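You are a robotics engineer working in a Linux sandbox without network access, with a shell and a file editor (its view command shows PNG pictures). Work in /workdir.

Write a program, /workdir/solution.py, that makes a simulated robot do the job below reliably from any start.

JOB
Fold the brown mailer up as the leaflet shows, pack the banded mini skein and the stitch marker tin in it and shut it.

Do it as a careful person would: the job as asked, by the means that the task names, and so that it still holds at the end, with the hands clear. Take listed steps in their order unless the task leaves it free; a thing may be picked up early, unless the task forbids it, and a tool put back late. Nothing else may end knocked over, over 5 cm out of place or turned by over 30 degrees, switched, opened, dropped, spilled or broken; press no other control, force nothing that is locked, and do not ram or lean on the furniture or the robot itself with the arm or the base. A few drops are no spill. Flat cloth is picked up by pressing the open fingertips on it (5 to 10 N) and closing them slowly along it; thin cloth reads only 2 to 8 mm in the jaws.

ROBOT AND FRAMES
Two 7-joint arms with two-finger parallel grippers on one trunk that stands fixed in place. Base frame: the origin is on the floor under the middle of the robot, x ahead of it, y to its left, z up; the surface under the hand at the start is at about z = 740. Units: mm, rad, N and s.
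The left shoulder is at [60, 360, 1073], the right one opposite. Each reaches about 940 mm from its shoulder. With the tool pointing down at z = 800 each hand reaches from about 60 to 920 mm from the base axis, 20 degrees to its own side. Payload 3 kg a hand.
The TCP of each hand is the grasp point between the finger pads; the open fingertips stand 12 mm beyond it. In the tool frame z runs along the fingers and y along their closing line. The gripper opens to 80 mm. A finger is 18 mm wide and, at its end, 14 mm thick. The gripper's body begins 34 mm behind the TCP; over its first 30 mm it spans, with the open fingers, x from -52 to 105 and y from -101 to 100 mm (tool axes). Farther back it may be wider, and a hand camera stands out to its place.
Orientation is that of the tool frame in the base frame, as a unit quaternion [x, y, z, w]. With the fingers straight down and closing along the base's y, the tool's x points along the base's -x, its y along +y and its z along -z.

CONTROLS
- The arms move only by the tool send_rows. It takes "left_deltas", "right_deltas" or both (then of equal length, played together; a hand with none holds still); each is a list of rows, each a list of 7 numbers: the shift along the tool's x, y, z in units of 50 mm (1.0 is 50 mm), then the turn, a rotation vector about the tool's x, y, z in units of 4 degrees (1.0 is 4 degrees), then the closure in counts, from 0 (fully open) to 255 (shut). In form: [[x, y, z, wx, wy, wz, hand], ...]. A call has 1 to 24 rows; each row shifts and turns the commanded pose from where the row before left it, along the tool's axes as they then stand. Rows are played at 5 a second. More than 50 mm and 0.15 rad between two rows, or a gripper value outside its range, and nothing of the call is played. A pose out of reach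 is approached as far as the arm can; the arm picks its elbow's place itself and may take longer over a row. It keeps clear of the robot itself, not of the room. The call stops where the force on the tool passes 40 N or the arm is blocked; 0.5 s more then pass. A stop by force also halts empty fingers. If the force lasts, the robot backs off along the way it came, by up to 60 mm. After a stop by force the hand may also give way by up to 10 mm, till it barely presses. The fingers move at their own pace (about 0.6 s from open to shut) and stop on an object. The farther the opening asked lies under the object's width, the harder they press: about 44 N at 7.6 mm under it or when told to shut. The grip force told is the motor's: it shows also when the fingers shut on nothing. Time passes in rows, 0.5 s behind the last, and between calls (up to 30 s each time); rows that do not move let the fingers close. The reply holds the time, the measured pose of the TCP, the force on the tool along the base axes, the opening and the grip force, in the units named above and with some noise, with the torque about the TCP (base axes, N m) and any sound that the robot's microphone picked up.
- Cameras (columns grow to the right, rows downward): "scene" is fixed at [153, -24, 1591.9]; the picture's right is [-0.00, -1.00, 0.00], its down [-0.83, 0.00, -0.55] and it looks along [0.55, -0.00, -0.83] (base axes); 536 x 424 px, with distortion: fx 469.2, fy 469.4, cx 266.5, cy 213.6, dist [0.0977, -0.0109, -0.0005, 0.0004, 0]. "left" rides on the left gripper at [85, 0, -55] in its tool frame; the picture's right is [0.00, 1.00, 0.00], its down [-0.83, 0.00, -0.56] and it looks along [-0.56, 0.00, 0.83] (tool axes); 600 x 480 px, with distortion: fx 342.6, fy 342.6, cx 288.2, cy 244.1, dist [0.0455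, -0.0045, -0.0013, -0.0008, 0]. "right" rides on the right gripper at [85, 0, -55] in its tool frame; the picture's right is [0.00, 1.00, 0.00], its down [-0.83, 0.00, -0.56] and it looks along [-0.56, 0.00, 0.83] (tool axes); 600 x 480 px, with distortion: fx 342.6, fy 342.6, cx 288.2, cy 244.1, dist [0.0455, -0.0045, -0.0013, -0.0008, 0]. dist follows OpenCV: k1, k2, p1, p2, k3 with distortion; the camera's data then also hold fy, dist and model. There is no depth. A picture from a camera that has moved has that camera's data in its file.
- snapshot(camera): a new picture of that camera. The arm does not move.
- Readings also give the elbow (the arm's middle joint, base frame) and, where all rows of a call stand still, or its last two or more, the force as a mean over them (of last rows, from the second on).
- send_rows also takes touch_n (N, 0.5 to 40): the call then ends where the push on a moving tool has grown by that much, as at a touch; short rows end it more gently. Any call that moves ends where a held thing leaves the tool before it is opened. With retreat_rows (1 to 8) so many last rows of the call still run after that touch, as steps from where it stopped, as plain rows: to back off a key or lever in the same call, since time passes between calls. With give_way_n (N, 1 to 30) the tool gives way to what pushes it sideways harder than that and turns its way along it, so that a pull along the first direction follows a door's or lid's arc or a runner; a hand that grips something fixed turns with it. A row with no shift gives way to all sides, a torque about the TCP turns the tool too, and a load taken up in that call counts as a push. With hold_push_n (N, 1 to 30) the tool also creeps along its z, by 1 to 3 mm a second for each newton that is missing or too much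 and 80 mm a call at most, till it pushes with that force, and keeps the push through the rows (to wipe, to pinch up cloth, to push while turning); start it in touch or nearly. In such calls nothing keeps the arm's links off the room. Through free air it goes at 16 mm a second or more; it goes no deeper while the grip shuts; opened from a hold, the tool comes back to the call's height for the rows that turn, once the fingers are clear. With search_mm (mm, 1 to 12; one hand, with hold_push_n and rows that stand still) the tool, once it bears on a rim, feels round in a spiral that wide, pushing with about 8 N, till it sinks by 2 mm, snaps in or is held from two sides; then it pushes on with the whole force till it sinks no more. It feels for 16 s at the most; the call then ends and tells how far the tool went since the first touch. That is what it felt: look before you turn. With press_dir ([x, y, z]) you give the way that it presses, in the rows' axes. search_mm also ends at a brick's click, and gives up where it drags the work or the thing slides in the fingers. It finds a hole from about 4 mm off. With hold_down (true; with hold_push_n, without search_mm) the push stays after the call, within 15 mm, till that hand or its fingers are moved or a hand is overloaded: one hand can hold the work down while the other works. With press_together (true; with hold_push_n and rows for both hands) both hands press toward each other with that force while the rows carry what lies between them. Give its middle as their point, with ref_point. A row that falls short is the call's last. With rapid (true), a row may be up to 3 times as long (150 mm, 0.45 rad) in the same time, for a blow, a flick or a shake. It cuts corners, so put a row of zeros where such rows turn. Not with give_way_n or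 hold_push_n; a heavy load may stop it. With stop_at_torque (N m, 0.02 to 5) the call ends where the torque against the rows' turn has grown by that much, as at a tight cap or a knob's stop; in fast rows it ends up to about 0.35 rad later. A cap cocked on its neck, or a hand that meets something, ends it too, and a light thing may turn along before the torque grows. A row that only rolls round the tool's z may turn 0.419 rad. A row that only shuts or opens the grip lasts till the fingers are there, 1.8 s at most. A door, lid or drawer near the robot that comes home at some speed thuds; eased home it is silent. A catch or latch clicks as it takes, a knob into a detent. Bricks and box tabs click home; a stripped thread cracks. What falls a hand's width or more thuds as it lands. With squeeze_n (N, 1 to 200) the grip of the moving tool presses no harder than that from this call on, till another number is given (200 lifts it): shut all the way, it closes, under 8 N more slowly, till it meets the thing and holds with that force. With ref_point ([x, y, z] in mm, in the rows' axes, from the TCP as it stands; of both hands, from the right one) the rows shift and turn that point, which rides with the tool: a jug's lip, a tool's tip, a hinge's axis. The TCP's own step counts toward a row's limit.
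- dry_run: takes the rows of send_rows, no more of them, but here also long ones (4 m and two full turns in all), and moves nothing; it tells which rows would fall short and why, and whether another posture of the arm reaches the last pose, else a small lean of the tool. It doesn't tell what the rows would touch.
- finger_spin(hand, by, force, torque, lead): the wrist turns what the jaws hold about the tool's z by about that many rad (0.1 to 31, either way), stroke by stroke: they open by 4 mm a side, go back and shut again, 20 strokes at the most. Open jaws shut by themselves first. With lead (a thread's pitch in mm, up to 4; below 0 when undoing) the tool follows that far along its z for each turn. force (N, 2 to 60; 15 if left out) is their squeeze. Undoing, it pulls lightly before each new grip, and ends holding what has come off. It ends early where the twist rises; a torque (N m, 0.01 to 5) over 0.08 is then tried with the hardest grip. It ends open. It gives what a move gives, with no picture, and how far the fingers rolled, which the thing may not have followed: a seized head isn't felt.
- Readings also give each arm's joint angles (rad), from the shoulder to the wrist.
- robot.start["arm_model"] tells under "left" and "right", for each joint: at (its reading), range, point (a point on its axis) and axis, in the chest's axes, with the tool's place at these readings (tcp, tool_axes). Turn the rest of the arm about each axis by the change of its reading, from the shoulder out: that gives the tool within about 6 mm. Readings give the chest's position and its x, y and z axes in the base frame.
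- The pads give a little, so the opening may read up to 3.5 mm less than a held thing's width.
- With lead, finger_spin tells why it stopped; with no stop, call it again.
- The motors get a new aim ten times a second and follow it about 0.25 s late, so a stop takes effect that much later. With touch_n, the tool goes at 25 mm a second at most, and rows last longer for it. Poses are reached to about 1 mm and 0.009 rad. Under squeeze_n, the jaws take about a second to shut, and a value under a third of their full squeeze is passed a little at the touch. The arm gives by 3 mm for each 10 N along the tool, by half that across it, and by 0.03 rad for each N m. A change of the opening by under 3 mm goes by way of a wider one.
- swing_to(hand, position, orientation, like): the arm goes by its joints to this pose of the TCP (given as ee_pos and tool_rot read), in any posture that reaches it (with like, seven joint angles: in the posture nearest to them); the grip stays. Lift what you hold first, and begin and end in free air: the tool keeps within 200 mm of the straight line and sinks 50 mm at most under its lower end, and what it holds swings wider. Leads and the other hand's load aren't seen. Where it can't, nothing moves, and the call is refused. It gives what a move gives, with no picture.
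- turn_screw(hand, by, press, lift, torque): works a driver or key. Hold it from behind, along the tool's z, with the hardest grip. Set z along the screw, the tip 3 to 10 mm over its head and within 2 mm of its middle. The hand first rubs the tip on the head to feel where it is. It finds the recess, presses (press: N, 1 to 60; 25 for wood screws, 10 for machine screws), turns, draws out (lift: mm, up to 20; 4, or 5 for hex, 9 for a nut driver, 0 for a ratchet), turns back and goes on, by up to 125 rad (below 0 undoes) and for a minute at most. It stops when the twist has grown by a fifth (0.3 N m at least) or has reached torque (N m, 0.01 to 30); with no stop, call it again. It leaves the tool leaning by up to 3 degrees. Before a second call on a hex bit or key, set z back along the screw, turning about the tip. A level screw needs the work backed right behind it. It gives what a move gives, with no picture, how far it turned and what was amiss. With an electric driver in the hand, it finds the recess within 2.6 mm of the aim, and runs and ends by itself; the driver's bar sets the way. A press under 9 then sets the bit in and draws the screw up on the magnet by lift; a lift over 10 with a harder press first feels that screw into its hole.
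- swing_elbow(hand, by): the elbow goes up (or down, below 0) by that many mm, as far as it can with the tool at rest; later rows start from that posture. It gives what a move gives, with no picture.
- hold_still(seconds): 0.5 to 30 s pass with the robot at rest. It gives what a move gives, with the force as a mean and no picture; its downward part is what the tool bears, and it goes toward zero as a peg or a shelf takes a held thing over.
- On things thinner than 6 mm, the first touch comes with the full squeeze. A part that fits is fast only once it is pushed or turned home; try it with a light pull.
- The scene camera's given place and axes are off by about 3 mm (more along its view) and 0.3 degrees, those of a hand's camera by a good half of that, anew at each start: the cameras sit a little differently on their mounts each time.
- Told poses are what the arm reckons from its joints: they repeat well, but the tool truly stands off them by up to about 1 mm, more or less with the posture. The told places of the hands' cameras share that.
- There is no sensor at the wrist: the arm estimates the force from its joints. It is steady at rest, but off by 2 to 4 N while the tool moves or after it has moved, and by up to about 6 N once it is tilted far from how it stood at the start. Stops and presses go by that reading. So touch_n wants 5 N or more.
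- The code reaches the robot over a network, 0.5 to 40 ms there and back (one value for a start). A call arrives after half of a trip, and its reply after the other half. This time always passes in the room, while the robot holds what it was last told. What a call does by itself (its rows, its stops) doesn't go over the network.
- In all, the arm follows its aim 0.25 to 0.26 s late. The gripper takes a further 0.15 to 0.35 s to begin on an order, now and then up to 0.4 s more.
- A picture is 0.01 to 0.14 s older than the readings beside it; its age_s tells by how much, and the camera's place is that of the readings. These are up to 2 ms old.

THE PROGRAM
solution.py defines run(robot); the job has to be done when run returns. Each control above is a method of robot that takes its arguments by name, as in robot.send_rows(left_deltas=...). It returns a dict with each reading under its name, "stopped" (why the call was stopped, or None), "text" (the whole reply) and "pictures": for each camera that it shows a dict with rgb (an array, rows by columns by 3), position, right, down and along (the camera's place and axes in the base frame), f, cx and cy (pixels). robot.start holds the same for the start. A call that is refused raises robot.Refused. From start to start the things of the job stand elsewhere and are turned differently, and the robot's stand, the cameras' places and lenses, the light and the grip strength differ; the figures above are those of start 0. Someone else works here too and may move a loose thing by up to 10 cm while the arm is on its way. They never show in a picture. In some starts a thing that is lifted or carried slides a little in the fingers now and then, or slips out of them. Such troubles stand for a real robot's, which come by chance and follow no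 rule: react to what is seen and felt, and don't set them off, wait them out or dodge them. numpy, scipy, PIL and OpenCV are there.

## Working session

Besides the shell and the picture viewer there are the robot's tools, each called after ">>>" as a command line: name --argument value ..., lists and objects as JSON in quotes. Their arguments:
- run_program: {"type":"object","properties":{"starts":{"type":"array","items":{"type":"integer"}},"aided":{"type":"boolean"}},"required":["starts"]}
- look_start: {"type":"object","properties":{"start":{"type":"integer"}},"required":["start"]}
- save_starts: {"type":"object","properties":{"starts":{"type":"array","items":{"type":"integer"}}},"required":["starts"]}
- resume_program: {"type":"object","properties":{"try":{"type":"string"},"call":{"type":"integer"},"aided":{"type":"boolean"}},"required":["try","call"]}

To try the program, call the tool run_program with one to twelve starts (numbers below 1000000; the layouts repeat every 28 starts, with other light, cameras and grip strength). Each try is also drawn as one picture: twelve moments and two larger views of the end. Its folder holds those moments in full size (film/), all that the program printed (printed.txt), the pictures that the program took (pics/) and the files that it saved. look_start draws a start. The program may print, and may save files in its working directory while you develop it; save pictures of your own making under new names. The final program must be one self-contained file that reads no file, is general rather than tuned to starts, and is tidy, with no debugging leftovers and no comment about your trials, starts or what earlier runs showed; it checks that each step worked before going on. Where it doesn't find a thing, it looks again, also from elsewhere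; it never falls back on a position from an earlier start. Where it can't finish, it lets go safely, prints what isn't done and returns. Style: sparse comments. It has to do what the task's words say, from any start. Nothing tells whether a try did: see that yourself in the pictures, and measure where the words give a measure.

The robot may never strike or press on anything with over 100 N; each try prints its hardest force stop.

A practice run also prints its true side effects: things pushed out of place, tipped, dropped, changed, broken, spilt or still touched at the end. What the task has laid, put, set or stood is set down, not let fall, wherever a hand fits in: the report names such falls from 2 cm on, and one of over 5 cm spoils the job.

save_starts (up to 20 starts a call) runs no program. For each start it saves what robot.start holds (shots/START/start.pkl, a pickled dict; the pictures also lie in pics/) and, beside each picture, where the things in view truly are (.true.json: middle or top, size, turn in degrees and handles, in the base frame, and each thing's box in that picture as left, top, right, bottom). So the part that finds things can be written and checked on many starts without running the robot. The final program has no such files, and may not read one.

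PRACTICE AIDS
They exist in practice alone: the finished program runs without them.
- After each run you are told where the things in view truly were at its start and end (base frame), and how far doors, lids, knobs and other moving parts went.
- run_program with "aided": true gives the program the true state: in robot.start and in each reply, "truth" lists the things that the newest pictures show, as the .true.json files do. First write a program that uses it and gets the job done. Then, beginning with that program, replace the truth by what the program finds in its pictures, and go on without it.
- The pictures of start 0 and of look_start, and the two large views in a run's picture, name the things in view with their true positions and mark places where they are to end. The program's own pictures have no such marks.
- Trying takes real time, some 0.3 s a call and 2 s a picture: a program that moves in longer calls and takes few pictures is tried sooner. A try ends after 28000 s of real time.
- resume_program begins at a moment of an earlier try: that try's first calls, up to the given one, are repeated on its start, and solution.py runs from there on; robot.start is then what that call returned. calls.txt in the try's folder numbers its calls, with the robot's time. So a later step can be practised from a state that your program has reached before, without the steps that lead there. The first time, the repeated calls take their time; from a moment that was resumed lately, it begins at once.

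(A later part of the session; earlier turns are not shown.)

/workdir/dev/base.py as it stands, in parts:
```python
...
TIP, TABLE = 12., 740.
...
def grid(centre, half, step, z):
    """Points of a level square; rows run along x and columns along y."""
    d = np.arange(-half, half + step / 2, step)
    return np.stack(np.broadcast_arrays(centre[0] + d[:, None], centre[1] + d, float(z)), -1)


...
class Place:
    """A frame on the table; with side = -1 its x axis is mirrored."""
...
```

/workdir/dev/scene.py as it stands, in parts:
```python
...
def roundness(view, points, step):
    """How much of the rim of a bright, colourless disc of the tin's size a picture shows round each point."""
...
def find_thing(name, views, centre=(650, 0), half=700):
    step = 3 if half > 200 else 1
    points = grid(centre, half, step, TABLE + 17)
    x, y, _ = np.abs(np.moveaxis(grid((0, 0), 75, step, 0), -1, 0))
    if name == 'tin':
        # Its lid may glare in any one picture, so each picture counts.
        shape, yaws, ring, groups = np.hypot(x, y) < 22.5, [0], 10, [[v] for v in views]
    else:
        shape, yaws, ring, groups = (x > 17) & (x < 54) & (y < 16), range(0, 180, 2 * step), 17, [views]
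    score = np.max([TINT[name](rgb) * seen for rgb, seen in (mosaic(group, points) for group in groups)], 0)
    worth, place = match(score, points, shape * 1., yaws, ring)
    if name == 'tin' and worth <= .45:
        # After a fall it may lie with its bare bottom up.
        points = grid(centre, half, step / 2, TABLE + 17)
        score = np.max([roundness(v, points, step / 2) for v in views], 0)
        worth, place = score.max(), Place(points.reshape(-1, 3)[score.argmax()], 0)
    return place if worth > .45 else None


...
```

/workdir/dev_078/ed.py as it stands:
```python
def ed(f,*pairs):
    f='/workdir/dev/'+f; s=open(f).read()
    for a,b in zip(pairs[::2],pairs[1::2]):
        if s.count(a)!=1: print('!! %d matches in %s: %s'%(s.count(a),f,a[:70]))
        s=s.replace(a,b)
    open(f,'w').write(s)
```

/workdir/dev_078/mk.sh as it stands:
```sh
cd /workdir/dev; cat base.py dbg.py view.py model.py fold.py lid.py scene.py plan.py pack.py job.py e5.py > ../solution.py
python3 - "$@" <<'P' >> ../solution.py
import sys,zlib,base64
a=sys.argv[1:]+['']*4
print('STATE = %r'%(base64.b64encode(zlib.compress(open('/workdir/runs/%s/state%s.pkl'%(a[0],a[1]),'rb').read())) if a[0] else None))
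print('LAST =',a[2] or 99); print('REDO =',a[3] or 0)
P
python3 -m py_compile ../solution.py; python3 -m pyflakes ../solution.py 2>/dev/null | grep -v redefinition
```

```bash
cd /workdir; cat dev/job.py
```

```text
# The job

class Job:
    def __init__(self, robot):
        self.a, self.cameras = Arms(robot), {h: Camera() for h in HANDS}
        self.mailer = self.plan = self.seen = self.load = self.task = self.aim = None
        self.things, self.mirror, self.let_in, self.lid_home, self.used_grips = {}, 1, set(), False, []

    @property
    def M(self):
        return self.mailer.place()

    def chooser(self, box=None):
        return Chooser(self.plan, self.things, self.used_grips, box)

    def views(self, *hands, zoom=1):
        return [View(*self.a.snapshot(h), self.cameras[h], zoom) for h in hands or HANDS]

    def overview(self):
        """Yields ever more pictures of the table from high above."""
        a, shots = self.a, []
        for stops in ([(690, 80, 250), (410, 115, 285)], [(560, 320, 240), (560, -180, 240)]):
            for x, y, apart in stops:
                between = Place([x, self.mirror * y, TABLE], 0)
                a.travel({h: between.at([0, -SIDE[h] * apart, 380], down(180, -11), 80) for h in HANDS}, 280)
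                shots += [(h, a.snapshot(h)) for h in HANDS]
            for h in () if self.plan else HANDS:
                self.cameras[h].white = colour_cast([s[0]['rgb'] for k, s in shots if k == h])
            yield [View(*s, self.cameras[h]) for h, s in shots]

    def survey(self):
        for views in self.overview():
            self.mailer, self.things = find_blank(views), {name: T for name in WIDTH if (T := find_thing(name, views))}
            if self.mailer and len(self.things) == 2:
                break
        else:
            raise Trouble('the flat mailer, the skein or the tin is not in sight')
        middle = self.M.world(grid(PIVOT, 70, 7, 3))
        for camera in self.cameras.values():
            seen = np.concatenate([v.sample(v.tan, middle)[v.sample(v.clear, middle) > .99]
                                   for v in views if v.camera is camera])
            camera.card *= np.median(seen) / .14 if len(seen) > 20 else 1
        self.plan = Plan(Table(views, self.mailer, self.things), self.M, (1, -1) if self.mirror > 0 else (1,))
        if self.plan.work.side < 0:
            self.a, self.mirror = Arms(Mirrored(self.a.robot, self.a.last)), -1
            self.cameras = {OTHER[h]: camera for h, camera in self.cameras.items()}
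            self.survey()

    def stand_by(self, *hands, outward=10):
        ahead = {h: Place([*SHOULDER[h][:2], TABLE], -outward * SIDE[h]) for h in hands}
        self.a.stand({h: ahead[h].at([380, 0, 290], down(-140 * SIDE[h])) for h in hands}, 280)

    def search(self, name):
        """Looks for a thing that has gone astray; tells whether it lies outside the box."""
        found = next(filter(None, (find_thing(name, views) for views in self.overview())), None)
        if found and (np.abs(self.M.local(found.o)[:2]) < [95, 56]).all():
            self.let_in.add(name)
        elif found:
            self.things[name] = found
        self.look()
        return name in self.things

    def take(self, name, h, grip, height):
        a, T, (tips, R, gap) = self.a, self.things.pop(name), grip
        self.stand_by(OTHER[h], outward=50)
        self.used_grips.append(T.at(tips, R))
        a.travel({h: T.at(tips + [0, 0, 55 + 160 * over(0, R[2, 0])], R, 80)}, height)
        seen = find_thing(name, self.views(h), T.o, 150)
        if not seen:
            raise Trouble('the %s is no longer there' % name)
        seen = Place(seen.o, T.yaw + (name == 'skein') * wrap(2 * (seen.yaw - T.yaw)) / 2)
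        if np.linalg.norm(seen.o - T.o) > 15 or abs(seen.yaw - T.yaw) > 15:
            self.things[name] = seen
            raise Trouble('the %s was moved' % name)
        a.move(h, seen.at(tips + [0, 0, 30], R, gap))
        if a.move(h, seen.at(tips, R), step=3, touch_n=9):
            raise Trouble('the fingers met something beside the %s' % name)
        a.move(h, *[seen.at(tips - [0, 0, 14 * abs(R[2, 1])], R, 0)] * 7, squeeze_n=20)
        if astray(name, self.views(h, zoom=.4)[0], seen, tips, R) > (20 if name == 'skein' else 10):
            raise Trouble('the %s is not gripped where it should be' % name)
        self.load = name, h, a.aim[h]
        a.shift(h, UP * 15, step=8, carry=True)
        self.check_load()

    def check_load(self):
        name, h, _ = self.load
        if not WIDTH[name] * (.2 if name == 'skein' else .85) < self.a.width(h) < WIDTH[name] + 8:
            self.load = None
            raise Trouble('the %s is not in the fingers' % name)

    def set_down(self, p, R, height, spare=20, nudge=0):
        a, (name, h, _) = self.a, self.load
        a.travel({h: (p + UP * 25, R, None)}, height, step=25, carry=True)
        self.check_load()
        a.move(h, (p, R, None), step=3, touch_n=9, carry=True)
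        self.load = None
        if np.any(nudge):
            a.shift(h, nudge + UP, step=3)
        a.jaws(h, 0, squeeze_n=1)
        a.jaws(h, WIDTH[name] + spare, squeeze_n=200)
        a.leave(h, (a.aim[h][0] + UP * 25, R, None))

    def headroom(self, h, goal):
        """How high to carry a thing, so that it passes over the box and the wings of its standing lid."""
        way = np.abs(self.M.local(np.linspace(self.a.aim[h][0], goal, 30))[:, :2] - [0, 70])
        zones = [(200, 160)] + [(270, 70)] * (self.load[0] == 'skein')
        return 300 if any((way < half).all(1).any() for half in zones) else 160

    def put_by(self, name, box=None):
        h, grip, spot = self.chooser(box).parking(name)
        self.take(name, h, grip, 270 if box else 130)
        self.set_down(*spot.at(*grip)[:2], 270 if box else 42)
        self.things[name] = spot

    def slide(self, way):
        """Cages the flat blank between both hands and slides it as far as they reach; returns the rest of the way."""
        a, (n, pair) = self.a, best_stroke(way)
        if n < 2:
            raise Trouble('the blank is out of reach')

        def cage(*stops, **opts):
            return a.play({h: [notch(W, pair[h], clear, floor[h] + z) for W, clear, z in stops] for h in HANDS}, **opts)
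        self.stand_by(*HANDS)
        a.travel({h: notch(way[0], pair[h], 8, 40) for h in HANDS}, 130)
        seen = self.mailer.fit(self.views(zoom=.4), dict(x=5, y=5, yaw=2))
        M, floor = seen.place(), dict.fromkeys(HANDS, 0)
        if seen.share < .6 or np.linalg.norm(M.o - way[0].o) > 15:
            raise Trouble('the blank is not where it was')
        cage((M, 8, 32), (M, 8, 8), step=10)
        cage((M, 8, 4), step=2)
        floor = {h: a.feel_table(h) for h in HANDS}
        cage((M, 8, 1), step=.6)
        cage((M, 1.5, 1), step=3)
        for i in range(1, n, 6):
            if cage(*[(W, 1.5, 1) for W in way[i:min(i + 6, n)]], step=20, touch_n=20):
                n = 1 + np.argmin([sum(np.linalg.norm(notch(W, pair[h], 1.5, 1)[0] - a.pose(h)[0]) for h in HANDS)
                                   for W in way[:n]])
                a.aim = {h: a.pose(h) for h in HANDS}
                break
            for h in HANDS:
                a.sync(h)
        cage((way[n - 1], 8, 5), (way[n - 1], 8, 60))
        self.mailer = self.mailer.but(pose_of(way[n - 1]))
        return way[n - 1:]

    def bring(self):
        """Clears the way and slides the blank to where the hands reach all round it."""
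        self.survey()
        for name in WIDTH:
            if self.chooser().badly_placed(name):
                self.put_by(name)
        way = self.plan.way
        for _ in range(8):
            if len(way) > 1:
                way = self.slide(way)
        self.look()
        if np.linalg.norm(self.M.o - way[-1].o) > 15 or abs(wrap(self.M.yaw - way[-1].yaw)) > 6:
            raise Trouble('the blank did not follow the hands')
        for spot, heading in (([190, 150, 230], 65), ([190, 40 + over(410, self.M.o[0]), 150], -65)):
            self.a.travel({h: self.M.of(h).at(spot, down(heading), 80) for h in HANDS})
            self.seen += self.views()
        self.mailer = calibrate(self.mailer, self.seen)

    def look(self, aim=(), hands=HANDS):
        """Looks at the mailer from the side; aim holds what the last moves should have made of it."""
        a, M = self.a, self.M

        def post(h, turn):
            sides = np.arange(np.interp(M.o[0], [380, 500], [25, -20]), 61, 5) + turn
            posts = [M.of(h).at([200 * cos(side), 200 * sin(side), 270 + turn], down(side, 15), 80) for side in sides]
            return next((p for p in posts if stretch(h, p) > 265), posts[-1])
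        for turn, stray in ((0, 1), (25, 3), (12, 6)):
            a.stand({h: post(h, turn) for h in hands})
            self.seen = self.views(*hands)
            found = self.mailer.follow(self.seen, dict(aim), stray)
            if found.share > .6:
                self.mailer = found
                return
        raise Trouble('the mailer cannot be made out in the pictures')

    def share_inside(self, name, spot, half):
        points = self.M.world(grid(spot, half, 2, 20))
        within = np.abs(self.M.local(points)[..., 1]) < 50
        return max(np.mean(TINT[name](v.sample(v.rgb, points)) * within) for v in self.seen)

    def packed(self, name):
        if self.share_inside(name, (0, 0), 80) > .01:
            return True
        return name not in self.things and not self.search(name) and name in self.let_in

    def start_walls(self):
        Folder(self.a).start_walls(self.M, self.mailer['front'], self.mailer['tuck'])

    def walls(self):
        f, raised = Folder(self.a), self.mailer['back'] > 30
        if raised:
            f.prop_front(self.M)
        else:
            f.fold_front(self.M)
            f.pull_back(self.M, self.mailer.place_of('tuck'))
        f.fold_back(self.M, 95 if raised else 156)

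    def ears(self, h):
        f, M = Folder(self.a), self.plan.work
        f.hold_front(OTHER[h], self.M, M)
        self.mailer = self.mailer.but(pose_of(M))
        f.fold_ears(h, M)
        f.drop_front(OTHER[h], M)

    def start_sides(self):
        Folder(self.a).start_sides(self.M, {h: self.mailer[h + ' inner'] for h in HANDS})

    def side(self):
        """Locks one more side; one that has sprung open waits until the other holds the back wall up."""
        f, M, m = Folder(self.a), self.plan.work, self.mailer
        sprung = {h: m[h + ' outer'] > 30 and m[h + ' top'] + m[h + ' inner'] > 65
                  for h in HANDS[::-1] if h not in self.locked}
        h = min(sprung, key=sprung.get)
        if sprung[h] and not self.locked:
            raise Trouble('both sides have sprung open')
        self.aim = dict.fromkeys(('back', h + ' outer', h + ' top', h + ' inner'), 90)
        f.hold_front(OTHER[h], self.M, M, 45)
        self.mailer = m.but(pose_of(M))
        if m[h + ' outer'] < 30:
            f.raise_side(h, M, self.mailer.place_of(h + ' inner'))
        f.roll_side(h, M, not self.locked, m['lid'], sprung[h])
        self.mailer = self.mailer.but({h + ' ' + part: 90 for part in ('outer', 'top', 'inner', 'front ear', 'back ear')})

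    @property
    def locked(self):
        return [h for h in HANDS if self.mailer[h + ' outer'] > 75]

    def pack(self, name):
        self.plan.shrink_to(self.M)
        if name not in self.things and not self.search(name):
            raise Trouble('the %s is not in sight' % name)
        a, M = self.a, self.M
        if self.chooser(M).picks(name, self.things[name], True)[0][0] > 30:
            self.put_by(name, M)
        _, h, (tips, R, gap) = self.chooser(M).picks(name, self.things[name], True)[0]
        if name == 'skein':
            ahead = R[0, 0] * tips[0] < 0
            end, hold = h if ahead else OTHER[h], rot('x', 40) @ rot('y', 9) @ down(-22 if ahead else 158)
            spot, above, back = [-5, 13, 70], [-5, -7, 155], 0
        else:
            # The tin is pushed back, since the tuck flap needs the strip along the front wall.
            end, hold = min(HANDS, key=lambda k: self.share_inside('skein', (SIDE[k] * 65, 0), 40)), tilted(-12)
            spot, above, back = [39, -22, 17], [39, -18, 107], 14
        self.take(name, h, (tips, R, gap), 270)
        beside, level = M.of(h).world([205, -20, 175]), down(heading_of(M.of(end).at(spot, hold)[1]))
        a.travel({h: (beside, level, None)}, self.headroom(h, beside), step=25, carry=True)
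        self.look(hands=[OTHER[h]])
        self.stand_by(OTHER[h])
        self.check_load()
        M, N = self.M.of(end), self.M.of(h)
        p, R, _ = M.at(spot, hold)
        way = [(N.world([140, -70, 195]), level, None)] if name == 'skein' else []
        if way and h == 'right':
            # The near arm's wrist has to swing outward on the way, or it ends at its stop.
            way.append((N.world([0, -60, 200]), N.R @ rot('x', 20) @ rot('y', -35) @ N.R.T @ level, None))
        way.append(M.at(above, hold))
        a.move(h, *way, (p + UP * 25, R, None), step=20, carry=True)
        self.let_in.add(name)
        self.set_down(p, R, 0, 6, M.R @ [0, back, 0])
        a.move(h, *way[::-1], (N.world([170, -90, 280]), level, None))
        a.settle(h)

    @property
    def lid(self):
        return self.mailer['lid'] + self.mailer['back'] - 90

    def crease(self):
        Closer(self.a).crease(self.M, self.lid, self.mailer['tuck'])

    def lower(self):
        Closer(self.a).lower(self.M, self.lid, self.mailer['left wing'])

    def shut(self):
        tucked = self.lid > 58 and self.mailer['tuck'] > 75
        if self.lid > 42 and not tucked:
            Closer(self.a).reopen(self.M, self.lid, self.mailer['tuck'])
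            self.look({'lid': 30})
        self.lid_home = Closer(self.a).tuck_in(self.M, tucked)

    def let_go(self):
        """Sets down what is carried, opens both hands and lifts them clear."""
        a = self.a
        a.aim = {h: a.pose(h) for h in HANDS}
        if self.load:
            with suppress(Trouble):
                self.check_load()
                _, h, (p, R) = self.load
                self.set_down(p, R, self.headroom(h, p))
        self.load = None
        for h in HANDS:
            with suppress(Trouble):
                a.jaws(h, min(a.width(h) + 24, 80), squeeze_n=200)
                a.shift(h, -10 * a.aim[h][1][:, 2])
                a.jaws(h, 80)
        for h in HANDS * 2:
            p, R = a.aim[h]
            if p[2] < TABLE + 270:
                p = p - 70 * R[:, 2]
                with suppress(Trouble):
                    a.leave(h, (p, R, None), (A([*p[:2], TABLE + 290]), R, None), step=15)

    def tried(self, action):
        try:
            action()
            return True
        except Trouble as trouble:
            print('Hitch:', trouble)
            self.let_go()
            return False

    def steps(self):
        """Yields what is to be done, how, the crease angles that it should leave, and the test of it."""
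        def past(angle, *creases):
            return lambda: all(self.mailer[c] > angle for c in creases)
        ears = {h: (h + ' front ear', h + ' back ear') for h in HANDS}
        yield 'lifting the front and back', self.start_walls, {'front': 20, 'tuck': 20}, past(LIFTED, 'front', 'tuck')
        yield ('folding the front and back', self.walls,
               {'front': 89, 'back': 80, 'lid': -8, 'tuck': 15, **dict.fromkeys(sum(ears.values(), ()), -13)},
               past(68, 'front', 'back'))
        for h in HANDS[::-1]:
            yield ('folding the ears in', partial(self.ears, h), {'back': 70, **dict(zip(ears[h], (93, 84)))},
                   past(68, *ears[h]))
        yield ('lifting the sides', self.start_sides, {'left inner': 17, 'right inner': 17},
               past(LIFTED, 'left inner', 'right inner'))
        yield 'locking the first side', self.side, {}, lambda: self.locked
        yield 'locking the second side', self.side, {}, lambda: len(self.locked) == 2
        for name in WIDTH:
            yield 'packing the ' + name, partial(self.pack, name), {}, partial(self.packed, name)
        yield ('creasing the flaps of the lid', self.crease, {'tuck': 56, 'right wing': 92},
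               lambda: self.mailer['tuck'] > 42 and self.mailer['right wing'] > 75)
        yield ('lowering the lid', self.lower, {'lid': 32, 'left wing': 92},
               lambda: self.lid > 15 and self.mailer['left wing'] > 75)
        yield 'shutting the lid', self.shut, {'lid': 94, 'tuck': 86}, lambda: self.lid_home and self.lid > 85

    def work(self):
        self.task = 'laying the blank out'
        if not any(self.tried(self.bring) for _ in range(6)):
            raise Trouble('it failed six times')
        for self.task, action, self.aim, done in self.steps():
            for _ in range(6):
                self.tried(action)
                self.look(self.aim)
                if done():
                    break
            else:
                raise Trouble('it failed six times')


def run(robot):
    job = Job(robot)
    try:
        job.work()
        print('The mailer is folded, packed and shut.')
    except Exception as trouble:
        job.let_go()
        print('Not done: %s and all that follows it (%s).' % (job.task, trouble))
```

```bash
cd /workdir/dev && python3 - <<'P'
from ed import ed
ed('scene.py', """    if name == 'tin' and worth <= .45:
        # After a fall it may lie with its bare bottom up.
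        points = grid(centre, half, step / 2, TABLE + 17)
        score = np.max([roundness(v, points, step / 2) for v in views], 0)
        worth, place = score.max(), Place(points.reshape(-1, 3)[score.argmax()], 0)
    return place if worth > .45 else None
""", """    if name == 'tin' and worth <= .45:
        # After a fall it may lie with its bare bottom up.
        points = grid(centre, half, step / 2, TABLE + 17)
        score = np.max([roundness(v, points, step / 2) for v in views], 0)
        return Place(points.reshape(-1, 3)[score.argmax()], 0) if score.max() > .52 else None
    return place if worth > .45 else None
""")
P
cd /workdir; sh dev/mk.sh 094_start52056 8 11; cat dev/base.py
```

```text
"""Folds the brown mailer, packs the skein and the tin in it and shuts it.

Lengths are in mm and angles in degrees. The mailer's own frame has its origin under the middle of its base,
with x toward its right side and y toward its lid.
"""
import itertools
import re
from contextlib import suppress
from functools import partial

import numpy as np
import cv2
from scipy.optimize import least_squares
from scipy.spatial.transform import Rotation as Rot

A = np.array
UP = A([0., 0., 1.])
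HANDS = ('left', 'right')
SIDE = {'left': -1, 'right': 1}
OTHER = {'left': 'right', 'right': 'left'}
SHOULDER = {'left': A([60, 360, 1073.]), 'right': A([60, -360, 1073.])}
TIP, TABLE = 12., 740.
EASY_POSTURE = [.12, .3, .09, 2., 0., .9, -.8]


class Trouble(Exception):
    pass


def unit(v):
    v = A(v, float)
    return v / np.linalg.norm(v)


def rot(axis, deg):
    return Rot.from_euler(axis, deg, degrees=True).as_matrix()


def sin(deg):
    return np.sin(np.radians(deg))


def cos(deg):
    return np.cos(np.radians(deg))


def wrap(deg):
    return (deg + 180) % 360 - 180


def over(value, limit):
    return np.maximum(A(value) - limit, 0)


def ramp(value, low, high):
    return np.clip((value - low) / (high - low), 0, 1)


def corners(*spans):
    return A(list(itertools.product(*spans)), float)


def grid(centre, half, step, z):
    """Points of a level square; rows run along x and columns along y."""
    d = np.arange(-half, half + step / 2, step)
    return np.stack(np.broadcast_arrays(centre[0] + d[:, None], centre[1] + d, float(z)), -1)


# Moving the arms

def down(heading, lean=0):
    """Fingers down, camera toward the heading; the wrist leans toward the camera's side."""
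    return rot('z', heading) @ rot('y', lean) @ np.diag([1., -1., -1.])


class Place:
    """A frame on the table; with side = -1 its x axis is mirrored."""

    def __init__(self, origin, yaw, side=1):
        self.o, self.yaw, self.side = A(origin, float), yaw, side
        self.R = rot('z', yaw) @ np.diag([side, 1., 1.])

    def of(self, hand):
        return Place(self.o, self.yaw, SIDE[hand])

    def at(self, p, R, gap=None, ref=(0, 0, TIP)):
        """The hand pose that puts the tool point ref at p."""
        tcp = self.o + self.R @ (A(p, float) - R @ A(ref, float))
        return tcp, self.R @ R @ np.diag([1., self.side, 1.]), gap

    def world(self, p):
        return self.o + A(p, float) @ self.R.T

    def local(self, P):
        return (A(P, float) - self.o) @ self.R


def heading_of(R):
    return np.degrees(np.arctan2(R[0, 1], -R[1, 1]))


def twist(h, pose):
    """How far the wrist is rolled from the middle of its range, which ends at about 160 degrees."""
    x, y, _ = pose[0] - SHOULDER[h]
    return wrap(heading_of(pose[1]) - np.degrees(np.arctan2(y, x)) + 134 * SIDE[h])


def wrist(h, pose):
    """Where the forearm ends, behind the hand and beside its axis."""
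    p, R = pose[:2]
    return p + R @ (88 * unit((SHOULDER[h] - p) @ R * [1, 1, 0]) - 207 * UP)


def stretch(h, pose):
    """The distance from the shoulder to the wrist, which can be from about 220 to 718."""
    return np.linalg.norm(wrist(h, pose) - SHOULDER[h])


class Mirrored:
    """The robot as seen in a mirror along its middle, for work on its left side."""
    FLIPS = {'deltas': [1, -1, 1, -1, 1, -1, 1], 'tool_rot': [-1, 1, -1, 1], 'orientation': [-1, 1, -1, 1],
             **dict.fromkeys(('ee_pos', 'elbow', 'position', 'press_dir', 'wrist_force', 'mean force'), [1, -1, 1])}

    def __init__(self, robot, readings):
        self.robot, self.Refused, self.start = robot, robot.Refused, self.flip(readings)

    def __getattr__(self, name):
        return lambda **args: self.flip(getattr(self.robot, name)(**self.flip(args)))

    def flip(self, values):
        out = {}
        for key, value in values.items():
            hand, _, rest = key.partition('_')
            kind, key = (rest, OTHER[hand] + '_' + rest) if hand in HANDS else (key, key)
            if kind == 'deltas':
                value = [[v * f for v, f in zip(row, self.FLIPS[kind])] for row in value]
            elif kind in self.FLIPS:
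                value = (A(value) * self.FLIPS[kind]).tolist()
            elif kind in ('hand', 'camera'):
                value = OTHER[value]
            elif kind == 'pictures':
                vectors = 'position', 'right', 'down', 'along'
                value = {OTHER.get(name, name): {**shot, **{k: A(shot[k]) * [1, -1, 1] for k in vectors}}
                         for name, shot in value.items()}
            out[key] = value
        return out


class Arms:
    def __init__(self, robot):
        self.robot = robot
        self.last = robot.start
        self.gap = {h: float(robot.start[h + '_width']) for h in HANDS}
        self.aim = {h: self.pose(h) for h in HANDS}
        self.clicks = 0

    def pose(self, h):
        return A(self.last[h + '_ee_pos'], float), Rot.from_quat(self.last[h + '_tool_rot']).as_matrix()

    def point(self, h, ref=(0, 0, TIP)):
        p, R = self.pose(h)
        return p + R @ A(ref, float)

    def force(self, h):
        return A(self.last.get(h + '_mean force', self.last[h + '_wrist_force']), float)

    def width(self, h):
        return self.last[h + '_width']

    def note(self, reply):
        self.last = reply
        self.clicks += str(reply.get('heard')).count('click')

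    def wait(self, seconds):
        self.note(self.robot.hold_still(seconds=seconds))

    def move(self, h, *poses, **opts):
        return self.play({h: poses}, **opts)

    def shift(self, h, by, gap=None, **opts):
        p, R = self.aim[h]
        return self.move(h, (p + by, R, gap), **opts)

    def sync(self, h):
        self.aim[h] = (self.pose(h)[0], self.aim[h][1])

    def true_up(self, *hands):
        """In free air the measured pose tells the commanded one, which shifts where the arm falls a little short."""
        if any(np.linalg.norm(self.pose(h)[0] - self.aim[h][0]) > 1.5 for h in hands):
            self.wait(.5)
            for h in hands:
                self.sync(h)

    def leave(self, h, *poses, **opts):
        self.move(h, *poses, **opts)
        self.true_up(h)

    def feel_table(self, h):
        """Lowers the fingertips from just above the table and tells at what height they meet it."""
        self.shift(h, UP * (TABLE - 4.5 - self.point(h)[2]), step=.4, touch_n=6)
        reached = self.point(h)[2] - TABLE
        height = reached if reached > -2 else .2
        self.move(h, (self.pose(h)[0] + UP * (height + 1.5 - reached), self.aim[h][1], None), step=2)
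        self.sync(h)
        return height

    def settle(self, h):
        """Brings the arm into its easy posture, with the hand where it is."""
        p, R = self.aim[h]
        with suppress(self.robot.Refused):
            self.note(self.robot.swing_to(hand=h, position=p.tolist(), orientation=Rot.from_matrix(R).as_quat().tolist(),
                                          like=EASY_POSTURE))

    def travel(self, goals, height=0, **opts):
        """Goes up, across at no less than that height of the fingertips, and down, turning each wrist within its range."""
        paths = {}
        for h, (p, R, gap) in goals.items():
            p0, R0 = self.aim[h]
            a, b = (A([*q[:2], max(q[2], TABLE + TIP + height)]) for q in (p0, p))
            turn, about = heading_of(R) - heading_of(R0), twist(h, (p, R)) - twist(h, (p0, R0))
            turn = about + wrap(turn - about)
            lean = Rot.from_matrix((rot('z', turn) @ R0).T @ R).as_rotvec()
            paths[h] = [(a + (b - a) * t, rot('z', turn * t) @ R0 @ Rot.from_rotvec(lean * t).as_matrix(),
                         gap if t else None) for t in np.linspace(0, 1, 4)] + [(p, R, gap)]
        self.play(paths, **opts)
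        self.true_up(*goals)

    def stand(self, goals, height=0):
        """Travels to poses in free air and settles there, and also on the way if the arms get no farther."""
        for _ in range(2):
            try:
                return self.travel(goals, height)
            except Trouble:
                pass
            finally:
                for h in goals:
                    self.settle(h)

    def snapshot(self, h):
        return self.robot.snapshot(camera=h)['pictures'][h], self.last

    def jaws(self, h, gap, **opts):
        self.move(h, *[(*self.aim[h], gap)] * 2, **opts)
        return self.width(h)

    def play(self, paths, step=40., turn=8.4, carry=False, **opts):
        """Moves the hands through their lists of (position, rotation, gap); tells whether a touch ended it."""
        rows = self.subdivide(paths, step, turn)
        while rows:
            part, rows, before = rows[:24], rows[24:], dict(self.aim)
            deltas = {h + '_deltas': [self.row(h, *r[h]) for r in part] for h in paths}
            self.note(self.robot.send_rows(**deltas, **opts))
            why = self.last['stopped'] or ''
            short = [v for k, v in self.last.items() if 'out of reach' in k]
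            if 'as much as was asked' in why and not short:
                for h in paths:
                    self.aim[h] = self.nearest(h, [before[h]] + [r[h][:2] for r in part])
                return True
            if not (why or short):
                continue
            for h in HANDS if why else paths:
                self.aim[h] = self.pose(h)
            if 'touch_n' in opts and 'force on the tool' in why:
                return True
            if short or carry or 'left the tool' not in why:
                raise Trouble(why or 'out of reach: %s' % short[0])
            done = re.search(r'row (\d+)', why)
            rest = (part[int(done[1]):] if done else []) + rows or part[-1:]
            rows = self.subdivide({h: [r[h] for r in rest] for h in paths}, step, turn)
        return False

    def subdivide(self, paths, step, turn):
        now = {h: (*self.aim[h], self.gap[h]) for h in paths}
        rows = []
        for goals in zip(*paths.values()):
            legs = {h: (p - now[h][0], Rot.from_matrix(now[h][1].T @ R).as_rotvec(), now[h][2] if g is None else g)
                    for h, (p, R, g) in zip(paths, goals)}
            size = max(max(np.linalg.norm(d) / step, np.degrees(np.linalg.norm(w)) / turn) for d, w, _ in legs.values())
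            n = max(1, int(np.ceil(size - 1e-6)))
            rows += [{h: (now[h][0] + d * k / n, now[h][1] @ Rot.from_rotvec(w * k / n).as_matrix(), g)
                      for h, (d, w, g) in legs.items()} for k in range(1, n + 1)]
            now = rows[-1]
        return rows

    def row(self, h, p, R, gap):
        p0, R0 = self.aim[h]
        self.aim[h], self.gap[h] = (p, R), gap
        turn = np.degrees(Rot.from_matrix(R0.T @ R).as_rotvec())
        return [*map(float, R0.T @ (p - p0) / 50), *map(float, turn / 4), int(np.clip(round(255 - gap * 255 / 80), 0, 255))]

    def nearest(self, h, line):
        here, spots = self.pose(h)[0], []
        for (a, _), (b, R) in zip(line, line[1:]):
            t = np.clip((here - a) @ (b - a) / max((b - a) @ (b - a), 1e-9), 0, 1)
            spots.append((a + t * (b - a), R))
        return min(spots, key=lambda s: np.linalg.norm(s[0] - here))
```

>>> resume_program --try "094_start52056" --call 308 --aided true

```text
start 52056: the program ran to its end; ended at 891 s after 151 calls; force stops 0; side effects: banded mini skein was let fall 3 cm into its place; picture: runs/096_start52056/film.png
truly, at the start (base frame, mm): brown mailer middle [440.0, 86.0, 741.0], turned -94.0 degrees; banded mini skein middle [376.0, 385.0, 752.0], turned -9.0 degrees; brown mailer inside top [444.0, 86.0, 743.0], turned -94.0 degrees; stitch marker tin middle [503.0, -252.0, 749.0], turned 150.0 degrees; brown mailer left inner wall middle [454.0, 286.0, 741.0], turned to 0.0 degrees (shut 90.0, open 0.0); brown mailer left wall top middle [451.0, 250.0, 741.0], turned to 0.0 degrees (shut 90.0, open 0.0); brown mailer left outer wall middle [449.0, 213.0, 741.0], turned to -0.0 degrees (shut 90.0, open 0.0);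 brown mailer left back ear middle [534.0, 194.0, 741.0], turned to 0.0 degrees (shut 90.0, open 0.0); brown mailer left front ear middle [362.0, 206.0, 741.0], turned to -0.0 degrees (shut 90.0, open 0.0); brown mailer right back ear middle [518.0, -33.0, 741.0], turned to 0.0 degrees (shut 90.0, open 0.0); brown mailer right lid wing middle [606.0, -32.0, 741.0], turned to 0.0 degrees (shut 90.0, open 0.0); brown mailer left lid wing middle [620.0, 181.0, 741.0], turned to 0.0 degrees (shut 90.0, open 0.0); brown mailer right wall top middle [429.0, -77.0, 741.0], turned to 0.0 degrees (shut 90.0, open 0.0); brown mailer right inner wall middle [427.0, -113.0, 741.0], turned to 0.0 degrees (shut 90.0, open 0.0); brown mailer right outer wall middle [431.0, -40.0, 741.0], turned to -0.0 degrees (shut 90.0, open 0.0); brown mailer back wall middle [528.0, 80.0, 741.0], turned to -0.0 degrees (shut 90.0, open 0.0)
truly, at the end (base frame, mm): brown mailer middle [485.0, 118.0, 741.0], turned -77.0 degrees; brown mailer left wall top middle [465.0, 207.0, 809.0], turned to 88.6 degrees (shut 90.0, open 0.0); brown mailer right wall top middle [505.0, 30.0, 809.0], turned to 90.1 degrees (shut 90.0, open 0.0); brown mailer left lid wing middle [471.0, 198.0, 782.0], turned to 93.5 degrees (shut 90.0, open 0.0); brown mailer left front ear middle [435.0, 200.0, 774.0], turned to 89.5 degrees (shut 90.0, open 0.0); brown mailer left outer wall middle [464.0, 210.0, 775.0], turned to 89.6 degrees (shut 90.0, open 0.0); brown mailer left inner wall middle [466.0, 203.0, 776.0], turned to 90.8 degrees (shut 90.0, open 0.0); brown mailer right front ear middle [474.0, 24.0, 774.0], turned to 89.5 degrees (shut 90.0, open 0.0); brown mailer right lid wing middle [507.0, 40.0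, 782.0], turned to 90.8 degrees (shut 90.0, open 0.0); brown mailer right outer wall middle [505.0, 27.0, 775.0], turned to 89.6 degrees (shut 90.0, open 0.0); brown mailer right inner wall middle [504.0, 34.0, 776.0], turned to 89.3 degrees (shut 90.0, open 0.0); brown mailer lid middle [488.0, 119.0, 807.0], turned to 92.9 degrees (shut 90.0, open 0.0); brown mailer tuck flap middle [436.0, 107.0, 776.0], turned to 86.4 degrees (shut 90.0, open 0.0); brown mailer front wall middle [431.0, 106.0, 775.0], turned to 88.3 degrees (shut 90.0, open 0.0); brown mailer back wall middle [538.0, 131.0, 775.0], turned to 88.5 degrees (shut 90.0, open 0.0); pink toddler t-shirt middle [430.0, 573.0, 762.0], its own corners (two of the hem, then the upper outer ends) [[486.0, 618.0, 756.0], [483.0, 586.0, 741.0], [427.0, 601.0, 741.0], [484.0, 469.0, 741.0]], the middle of its top edge [395.0, 557.0, 744.0], 23% lying open
truly, parts that move: brown mailer left inner wall turns from 90 (shut) to 0 (open) degrees: 0 at the start, 0 to 90.8 on the way, 90.8 at the end; brown mailer left wall top turns from 90 (shut) to 0 (open) degrees: 0 at the start, 0 to 89 on the way, 88.6 at the end; brown mailer left outer wall turns from 90 (shut) to 0 (open) degrees: -0 at the start, -0 to 89.6 on the way, 89.6 at the end; brown mailer left back ear turns from 90 (shut) to 0 (open) degrees: 0 at the start, 0 to 89.5 on the way, 89.5 at the end; brown mailer left front ear turns from 90 (shut) to 0 (open) degrees: -0 at the start, -0 to 89.5 on the way, 89.5 at the end; brown mailer right back ear turns from 90 (shut) to 0 (open) degrees: 0 at the start, 0 to 89.5 on the way, 89.5 at the end; brown mailer right lid wing turns from 90 (shut) to 0 (open) degrees: 0 at the start, 0 to 160.4 on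 the way, 90.8 at the end; brown mailer left lid wing turns from 90 (shut) to 0 (open) degrees: 0 at the start, -1.6 to 159.6 on the way, 93.5 at the end
Hitch: the tin is no longer there
The mailer is folded, packed and shut.
```

View /workdir/runs/096_start52056/film.png

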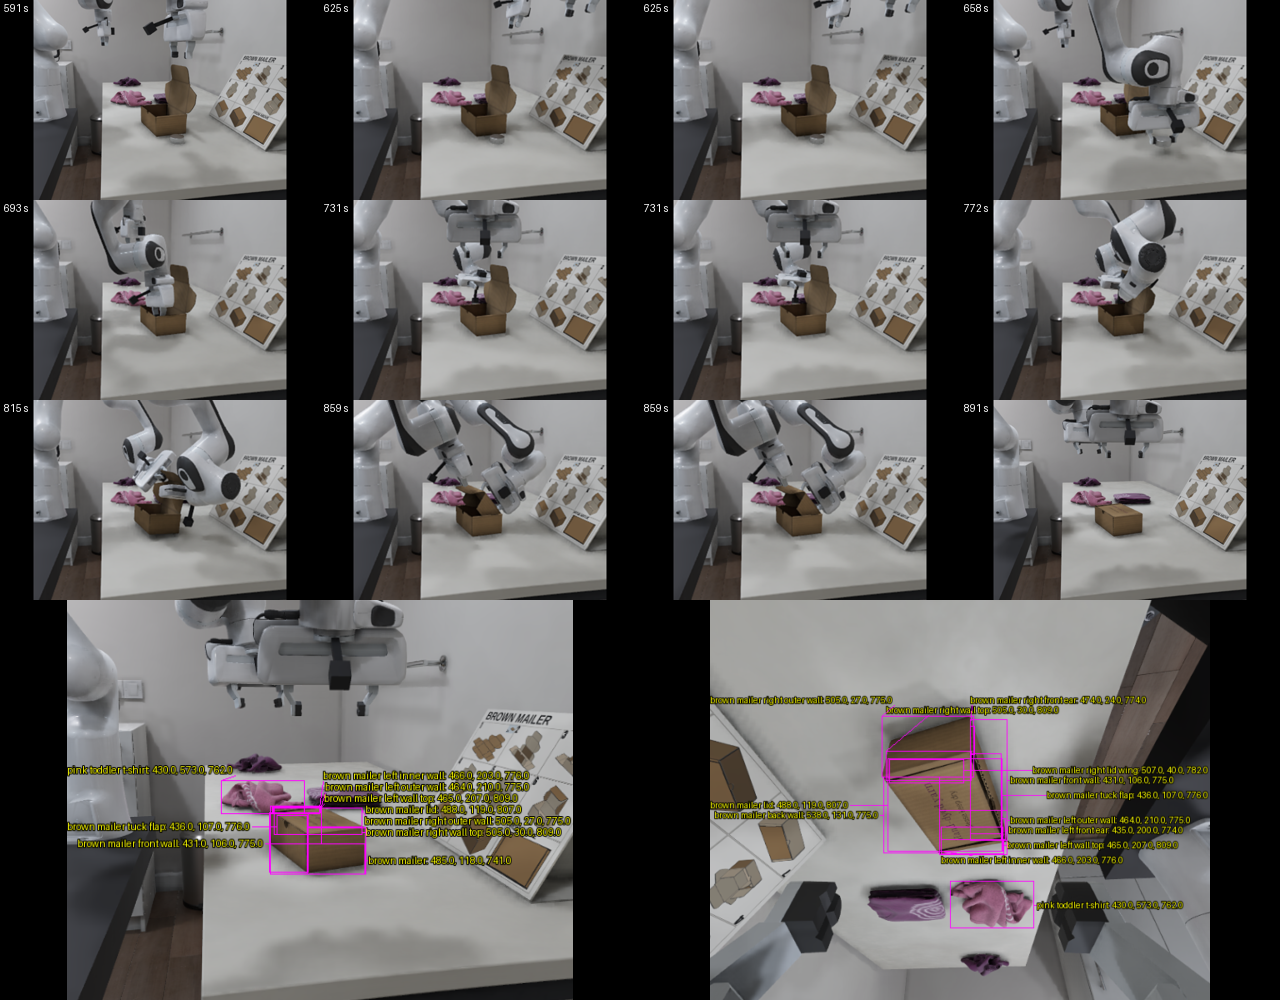

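```bash
cd /workdir; cat dev/fold.py
```

```text
# Folding

FRONT, BACK, TUCK = -54., 54., 225.5
LIFTED = 10
PIVOT = A([0, 41, 0.])
BLOCK_SIDE, CAMERA_SIDE = (-9, 0, TIP), (9, 0, TIP)


def tilted(deg):
    return rot('y', deg) @ down(270)


class Folder:
    def __init__(self, arms):
        self.a = arms

    def press(self, h, M, xy, R, force=18):
        a = self.a
        z = 3 + 9 * abs(R[2, 0])
        a.move(h, M.at([*xy, z + 12], R, 80), M.at([*xy, z + 4], R))
        if not a.move(h, M.at([*xy, z - 5], R), step=.8, touch_n=6):
            raise Trouble('no touch')
        p, R = a.aim[h]
        a.move(h, *[(p, R, None)] * 4, hold_push_n=force, hold_down=True, press_dir=list(map(float, -R[2])))
        a.sync(h)

    def let_go(self, h, by=(0, 0, 25)):
        self.a.shift(h, A(by, float))
        self.a.sync(h)

    def buckle(self, M, ends, raised, top=50, bite=2.2):
        """Lifts two opposite flaps off the table by their edges; ends maps a hand to (hinge, outward, length, R, face)."""
        a, floor = self.a, dict.fromkeys(HANDS, 6)

        def at(h, dr, angle=0, z=None):
            hinge, out, length, R, face = ends[h]
            r, z = length + dr, floor[h] if z is None else z
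            return M.at([*(A(hinge) + A(out) * r * cos(angle)), r * sin(angle) + z], R, 0, face)
        flat = [h for h in HANDS if raised[h] < LIFTED]
        a.play({h: [at(h, 9, 0, 60), at(h, 9, 0, 12), at(h, 9, 0, 4)] for h in HANDS})
        for h in flat:
            floor[h] = a.feel_table(h) + .4
        for h in flat:
            stop = {k: -ends[k][2] * (1 - cos(1.15 * raised[k])) - bite for k in HANDS}
            a.play({k: [at(k, d) for d in (9, 9, 6, 4, *np.linspace(2.5, stop[k], 9))] for k in HANDS})
            arc = top * A([.03, .08, .15, .23, .31, .4, .5, .6, .7, .8, .9, 1, 1, 1])
            a.move(h, *[at(h, -bite, t) for t in arc], at(h, 6, top), at(h, 12, 25), at(h, 9, 0, 6))
            floor[h], raised = 6, {**raised, h: 20}
        a.play({h: [at(h, 9), at(h, 12, 0, 45)] for h in HANDS})

    def start_walls(self, M, front, tuck):
        ends = {'left': ((-26, FRONT), (0, -1), 67.5, down(270), BLOCK_SIDE),
                'right': ((-26, TUCK), (0, 1), 58.5, down(270), CAMERA_SIDE)}
        self.a.play({'left': [M.at([-150, -140, 120], down(230), 0)], 'right': [M.at([80, 250, 120], down(300), 0)]})
        self.buckle(M, ends, {'left': front, 'right': tuck})

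    def pinch(self, h, squeeze=200):
        if not 1.2 < self.a.jaws(h, 0, squeeze_n=squeeze) < 5:
            raise Trouble('the card is not between the fingers')

    def scoop(self, h, at, angles, gap):
        """Stands a lifted flap up with its edge on the middle of one pad, brings the other finger to it and grips it."""
        self.a.move(h, *[at(t, gap) for t in angles], step=8)
        self.a.move(h, *[at(angles[-1], g) for g in range(gap - 6, 13, -6)])
        self.pinch(h, 15)

    def on_wall(self, h, M, angle, r=None):
        """The pose in which the left hand bears on the front wall, or the right on the back wall, at that angle."""
        out, r = SIDE[h], r or np.interp(angle, [30, 60, 160], [56, 60, 50])
        R = down(90 * out, np.interp(angle, [12, 45, 140, 160], [27, 42, 42, 23]))
        y, z = 54 + r * cos(angle) + 1.5 * sin(angle), r * sin(angle) + 1.5 - 1.5 * cos(angle)
        return M.at([-26, out * y, z], R, 0, BLOCK_SIDE)

    def fold_front(self, M):
        a = self.a
        R = down(90, 28)
        a.play({'right': [M.at([0, 200, 110], down(0), 80), M.at([22, 16, 60], R)],
                'left': [M.at([-26, -145, 40], down(270, 20)), self.on_wall('left', M, 7, 76)]})
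        self.press('right', M, (22, 16), R, 14)
        a.move('left', self.on_wall('left', M, 9, 64), self.on_wall('left', M, 12, 56), step=4)
        a.move('left', *[self.on_wall('left', M, t) for t in (*range(15, 45, 3), *range(45, 136, 9))])
        a.move('left', *[self.on_wall('left', M, t) for t in range(138, 157, 2)])
        self.let_go('right')

    def prop_front(self, M):
        self.a.move('left', M.at([-26, -145, 60], down(270, 20), 0),
                    *[self.on_wall('left', M, t) for t in range(45, 96, 10)])

    def pull_back(self, M, flap):
        a, x, G = self.a, -10, down(0)

        def edge(t, gap):
            return flap.at([x, TUCK + 61 * cos(t) - gap / 2, 60 * sin(t) - np.interp(t, [55, 82], [10.5, 15])], G, gap)
        a.move('right', M.at([x, 150, 60], down(90, 10), 70), flap.at([x, 255, 70], G), flap.at([x, 255, 10], G))
        self.scoop('right', edge, (21, 27, 33, 40, 50, 60, 72, 82), 70)
        path = []
        for back in range(0, 91, 5):
            lid = back + min(15, 8 + back)
            path.append(M.at([x, BACK + 67 * cos(back) + 104.5 * cos(lid), 45 + 67 * sin(back) + 104.5 * sin(lid)], G))
        a.move('right', *path[:8])
        a.move('right', *path[8:])
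        a.wait(2)
        a.move('right', *path[:10:-1])
        a.jaws('right', 50)
        a.shift('right', UP * 40)

    def fold_back(self, M, front):
        a, x = self.a, -26

        def both(*pairs):
            a.play({h: [self.on_wall(h, M, t[i]) for t in pairs] for i, h in enumerate(HANDS)})
        a.move('right', M.at([x, 230, 250], down(45), 0), M.at([x, 295, 190], down(90)), M.at([x, 292, 80], down(90)),
               M.at([x, 267, 30], down(90)), M.at([x, 195, 25], down(90, 15)), M.at([x, 150, 25], down(90, 30)))
        a.move('right', *[self.on_wall('right', M, t) for t in (40, 50, 60, 70, 80, 90)], step=15)
        both((front, 95), (min(front, 135), 115), (125, 125), (118, 134))
        both(*[(118, t) for t in range(135, 144)])
        a.wait(6)
        both((115, 135), (112, 125), (105, 110), (95, 95), (80, 80), (65, 60), (55, 45))
        a.play({'left': [M.at([x, -115, 60], down(270, 30)), M.at([-80, -130, 110], down(240, 10))],
                'right': [M.at([x, 170, 35], down(90, 35)), M.at([200, 180, 70], down(60))]})

    def start_sides(self, M, raised):
        a = self.a
        a.play({h: [M.of(h).at([250, -20, 100], down(0), 0)] for h in HANDS})
        ends = {h: ((s * 167.1, 0), (s, 0), 64.5, down(90 - 90 * s), BLOCK_SIDE) for h, s in SIDE.items()}
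        self.buckle(M, ends, raised)

    def hold_front(self, h, M, goal, x=30):
        """Grips the front wall and draws the mailer by it to the goal."""
        a, M = self.a, M.of(h)
        R = down(0, 22)
        a.move(h, *[M.at(p, R, 36) for p in ([x + 30, -110, 110], [x + 20, -62, 90], [x, -60, 44], [x, -54, 38])])
        self.pinch(h)
        a.move(h, goal.of(h).at([x, -54, 38], R), step=12)

    def drop_front(self, h, M):
        a, M = self.a, M.of(h)
        a.jaws(h, 30)
        a.move(h, M.at([50, -58, 100], down(0, 22)), M.at([200, -90, 120], down(0)))

    def fold_ears(self, h, M):
        a, M = self.a, M.of(h)
        R = down(180, -55)
        way = [M.at([240, -80, 130], down(0), 56), M.at([240, -80, 130], down(270)),
               M.at([220, -20, 100], down(180, -20)), M.at([160, 20, 45], R)]
        a.move(h, *way, M.at([155, 46, 22], R))
        a.move(h, *[M.at([x, y, 18], R) for x, y in ((124, 46), (124, 14), (120, -6), (114, -20))], step=12)
        a.move(h, M.at([124, 0, 18], R), M.at([155, 0, 22], R), M.at([158, -100, 22], R, 0))
        a.move(h, *[M.at([x, -y, 18], R) for x, y in ((124, 100), (124, 55), (120, 35), (114, 22))], step=12)
        a.move(h, M.at([150, -20, 22], R))
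        a.move(h, M.at([150, 0, 22], R, 80))
        a.move(h, M.at([118, 0, 18], R), step=12)
        a.jaws(h, 30)
        a.move(h, M.at([72, 0, 18], R), step=8)
        a.jaws(h, 58)
        a.wait(5)
        a.jaws(h, 30)
        a.move(h, M.at([140, 0, 22], R), step=20)
        a.move(h, *way[::-1])

    def raise_side(self, h, M, flap):
        a, M, flap = self.a, M.of(h), flap.of(h)
        G, outer = tilted(15), (0, -25, TIP)

        def edge(t, gap):
            z = 63 * sin(t) - np.interp(t, [45, 72], [10.5, 13])
            return flap.at([167 + 63 * cos(t), -6, z], G, gap, (0, -gap / 2, TIP))
        a.move(h, M.at([250, -20, 90], down(0), 50), M.at([245, -6, 70], G, 50, outer), flap.at([245, -6, 7], G, 50, outer))
        self.scoop(h, edge, (17, 24, 32, 40, 50, 60, 72), 50)
        path = []
        for wall in range(0, 91, 6):
            inner = np.interp(wall, [0, 90], [75, 88])
            top = (wall + inner) / 2
            path.append(M.at([93.3 + 67 * cos(wall) + 6.8 * cos(top) + 46 * cos(inner), -6,
                              2 + 67 * sin(wall) + 6.8 * sin(top) + 46 * sin(inner)], tilted(90 - inner)))
        a.move(h, *path[:8])
        a.move(h, *path[8:])
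        a.wait(2)
        a.move(h, *path[:9:-1])
        a.jaws(h, 50, squeeze_n=200)
        a.shift(h, UP * 35)

    def roll_side(self, h, M, first, lid, sprung):
        """Rolls the raised side over the ears and locks it; the other hand begins on the front wall."""
        a, M = self.a, M.of(h)

        def inner(x, z):
            return M.at([x, -6, z], tilted(20), 50, (0, 25, TIP))

        def outer(z, tilt, gap):
            return M.at([96, -6, z], tilted(tilt), gap, (0, -gap / 2, TIP))
        a.move(h, inner(215, 145), inner(215, 95), inner(185, 95))
        a.move(h, inner(140, 100), inner(108, 91), step=12)
        if sprung:
            a.move(h, inner(100, 64), outer(47, 20, 50), outer(42, 18, 41), outer(37, 17, 33), step=5)
        else:
            a.move(h, inner(92, 86), inner(76, 78), step=4)
            a.move(h, outer(56, 20, 50), step=8)
        # The free hand props the back wall up for the first side, and keeps the box from tipping for the second.
        o, N, R = OTHER[h], M.of(OTHER[h]), down(0, 55) if first else down(-40, 35)
        a.jaws(o, 30)
        a.leave(o, N.at([70, -58, 100], down(0, 22)), N.at([175, -30, 125], R, 80) if first else N.at([83, -35, 110], R))
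        if first:
            a.move(o, N.at([175, 110, 125], R), N.at([120, 110, 118], R))
            a.move(o, N.at([120, 17 + 49.5 * np.tan(np.radians(2.5 - lid)), 118], R), step=4)
        else:
            a.move(o, N.at([83, -35, 79], R, 0), step=8)
        stages = [(36, 10, 31)] if sprung else [(46, 10, 45), (41, 5, 39), (36, 0, 33)]
        a.move(h, *[outer(*stage) for stage in stages], step=3)
        a.clicks = 0
        a.move(h, outer(31, 0, 27), step=3)
        a.move(h, M.at([90, -6, 29], tilted(0), 0), step=3, squeeze_n=200)
        self.lock(h, M, first)
        a.jaws(h, 30, squeeze_n=200)
        a.leave(h, M.at([90, -6, 110], tilted(0)))
        a.move(h, M.at([200, -60, 120], down(315)))
        way = [[125, 50, 120], [190, 50, 125]] if first else [[110, -50, 115]]
        a.move(o, *[N.at(p, R) for p in way], N.at([250, -20, 100], down(0)))

    def lock(self, h, M, propped):
        """Closes the double wall, rocking it where the squeeze is not enough, and presses its tabs into their slots."""
        a = self.a
        for squeeze, wide, ease in ((3, 11, 4), (2, 0, 4), (4, 11, 0), (1, 0, -8), (3, 0, 0)):
            if a.jaws(h, 0, squeeze_n=200) > 35:
                raise Trouble('the inner wall is wedged across the fingers')
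            for limit in (wide, 11, 11):
                if a.width(h) > limit:
                    z = M.local(a.point(h))[2] + 18
                    a.move(h, *[M.at([90, -6, z], tilted(t), 0, (0, 0, TIP - 18)) for t in (-10, -10, 3, 3, 0)], turn=3)
            a.jaws(h, 0, squeeze_n=squeeze)
            with suppress(Trouble):
                a.move(h, *[(*a.aim[h], None)] * 22, hold_push_n=30)
                home = a.clicks
                a.shift(h, UP * 10, step=3, touch_n=40)
                a.sync(h)
                if home:
                    return
            if propped:
                a.shift(OTHER[h], M.R @ [0, ease, 0])
        if not a.clicks:
            raise Trouble('the tabs did not click')
```

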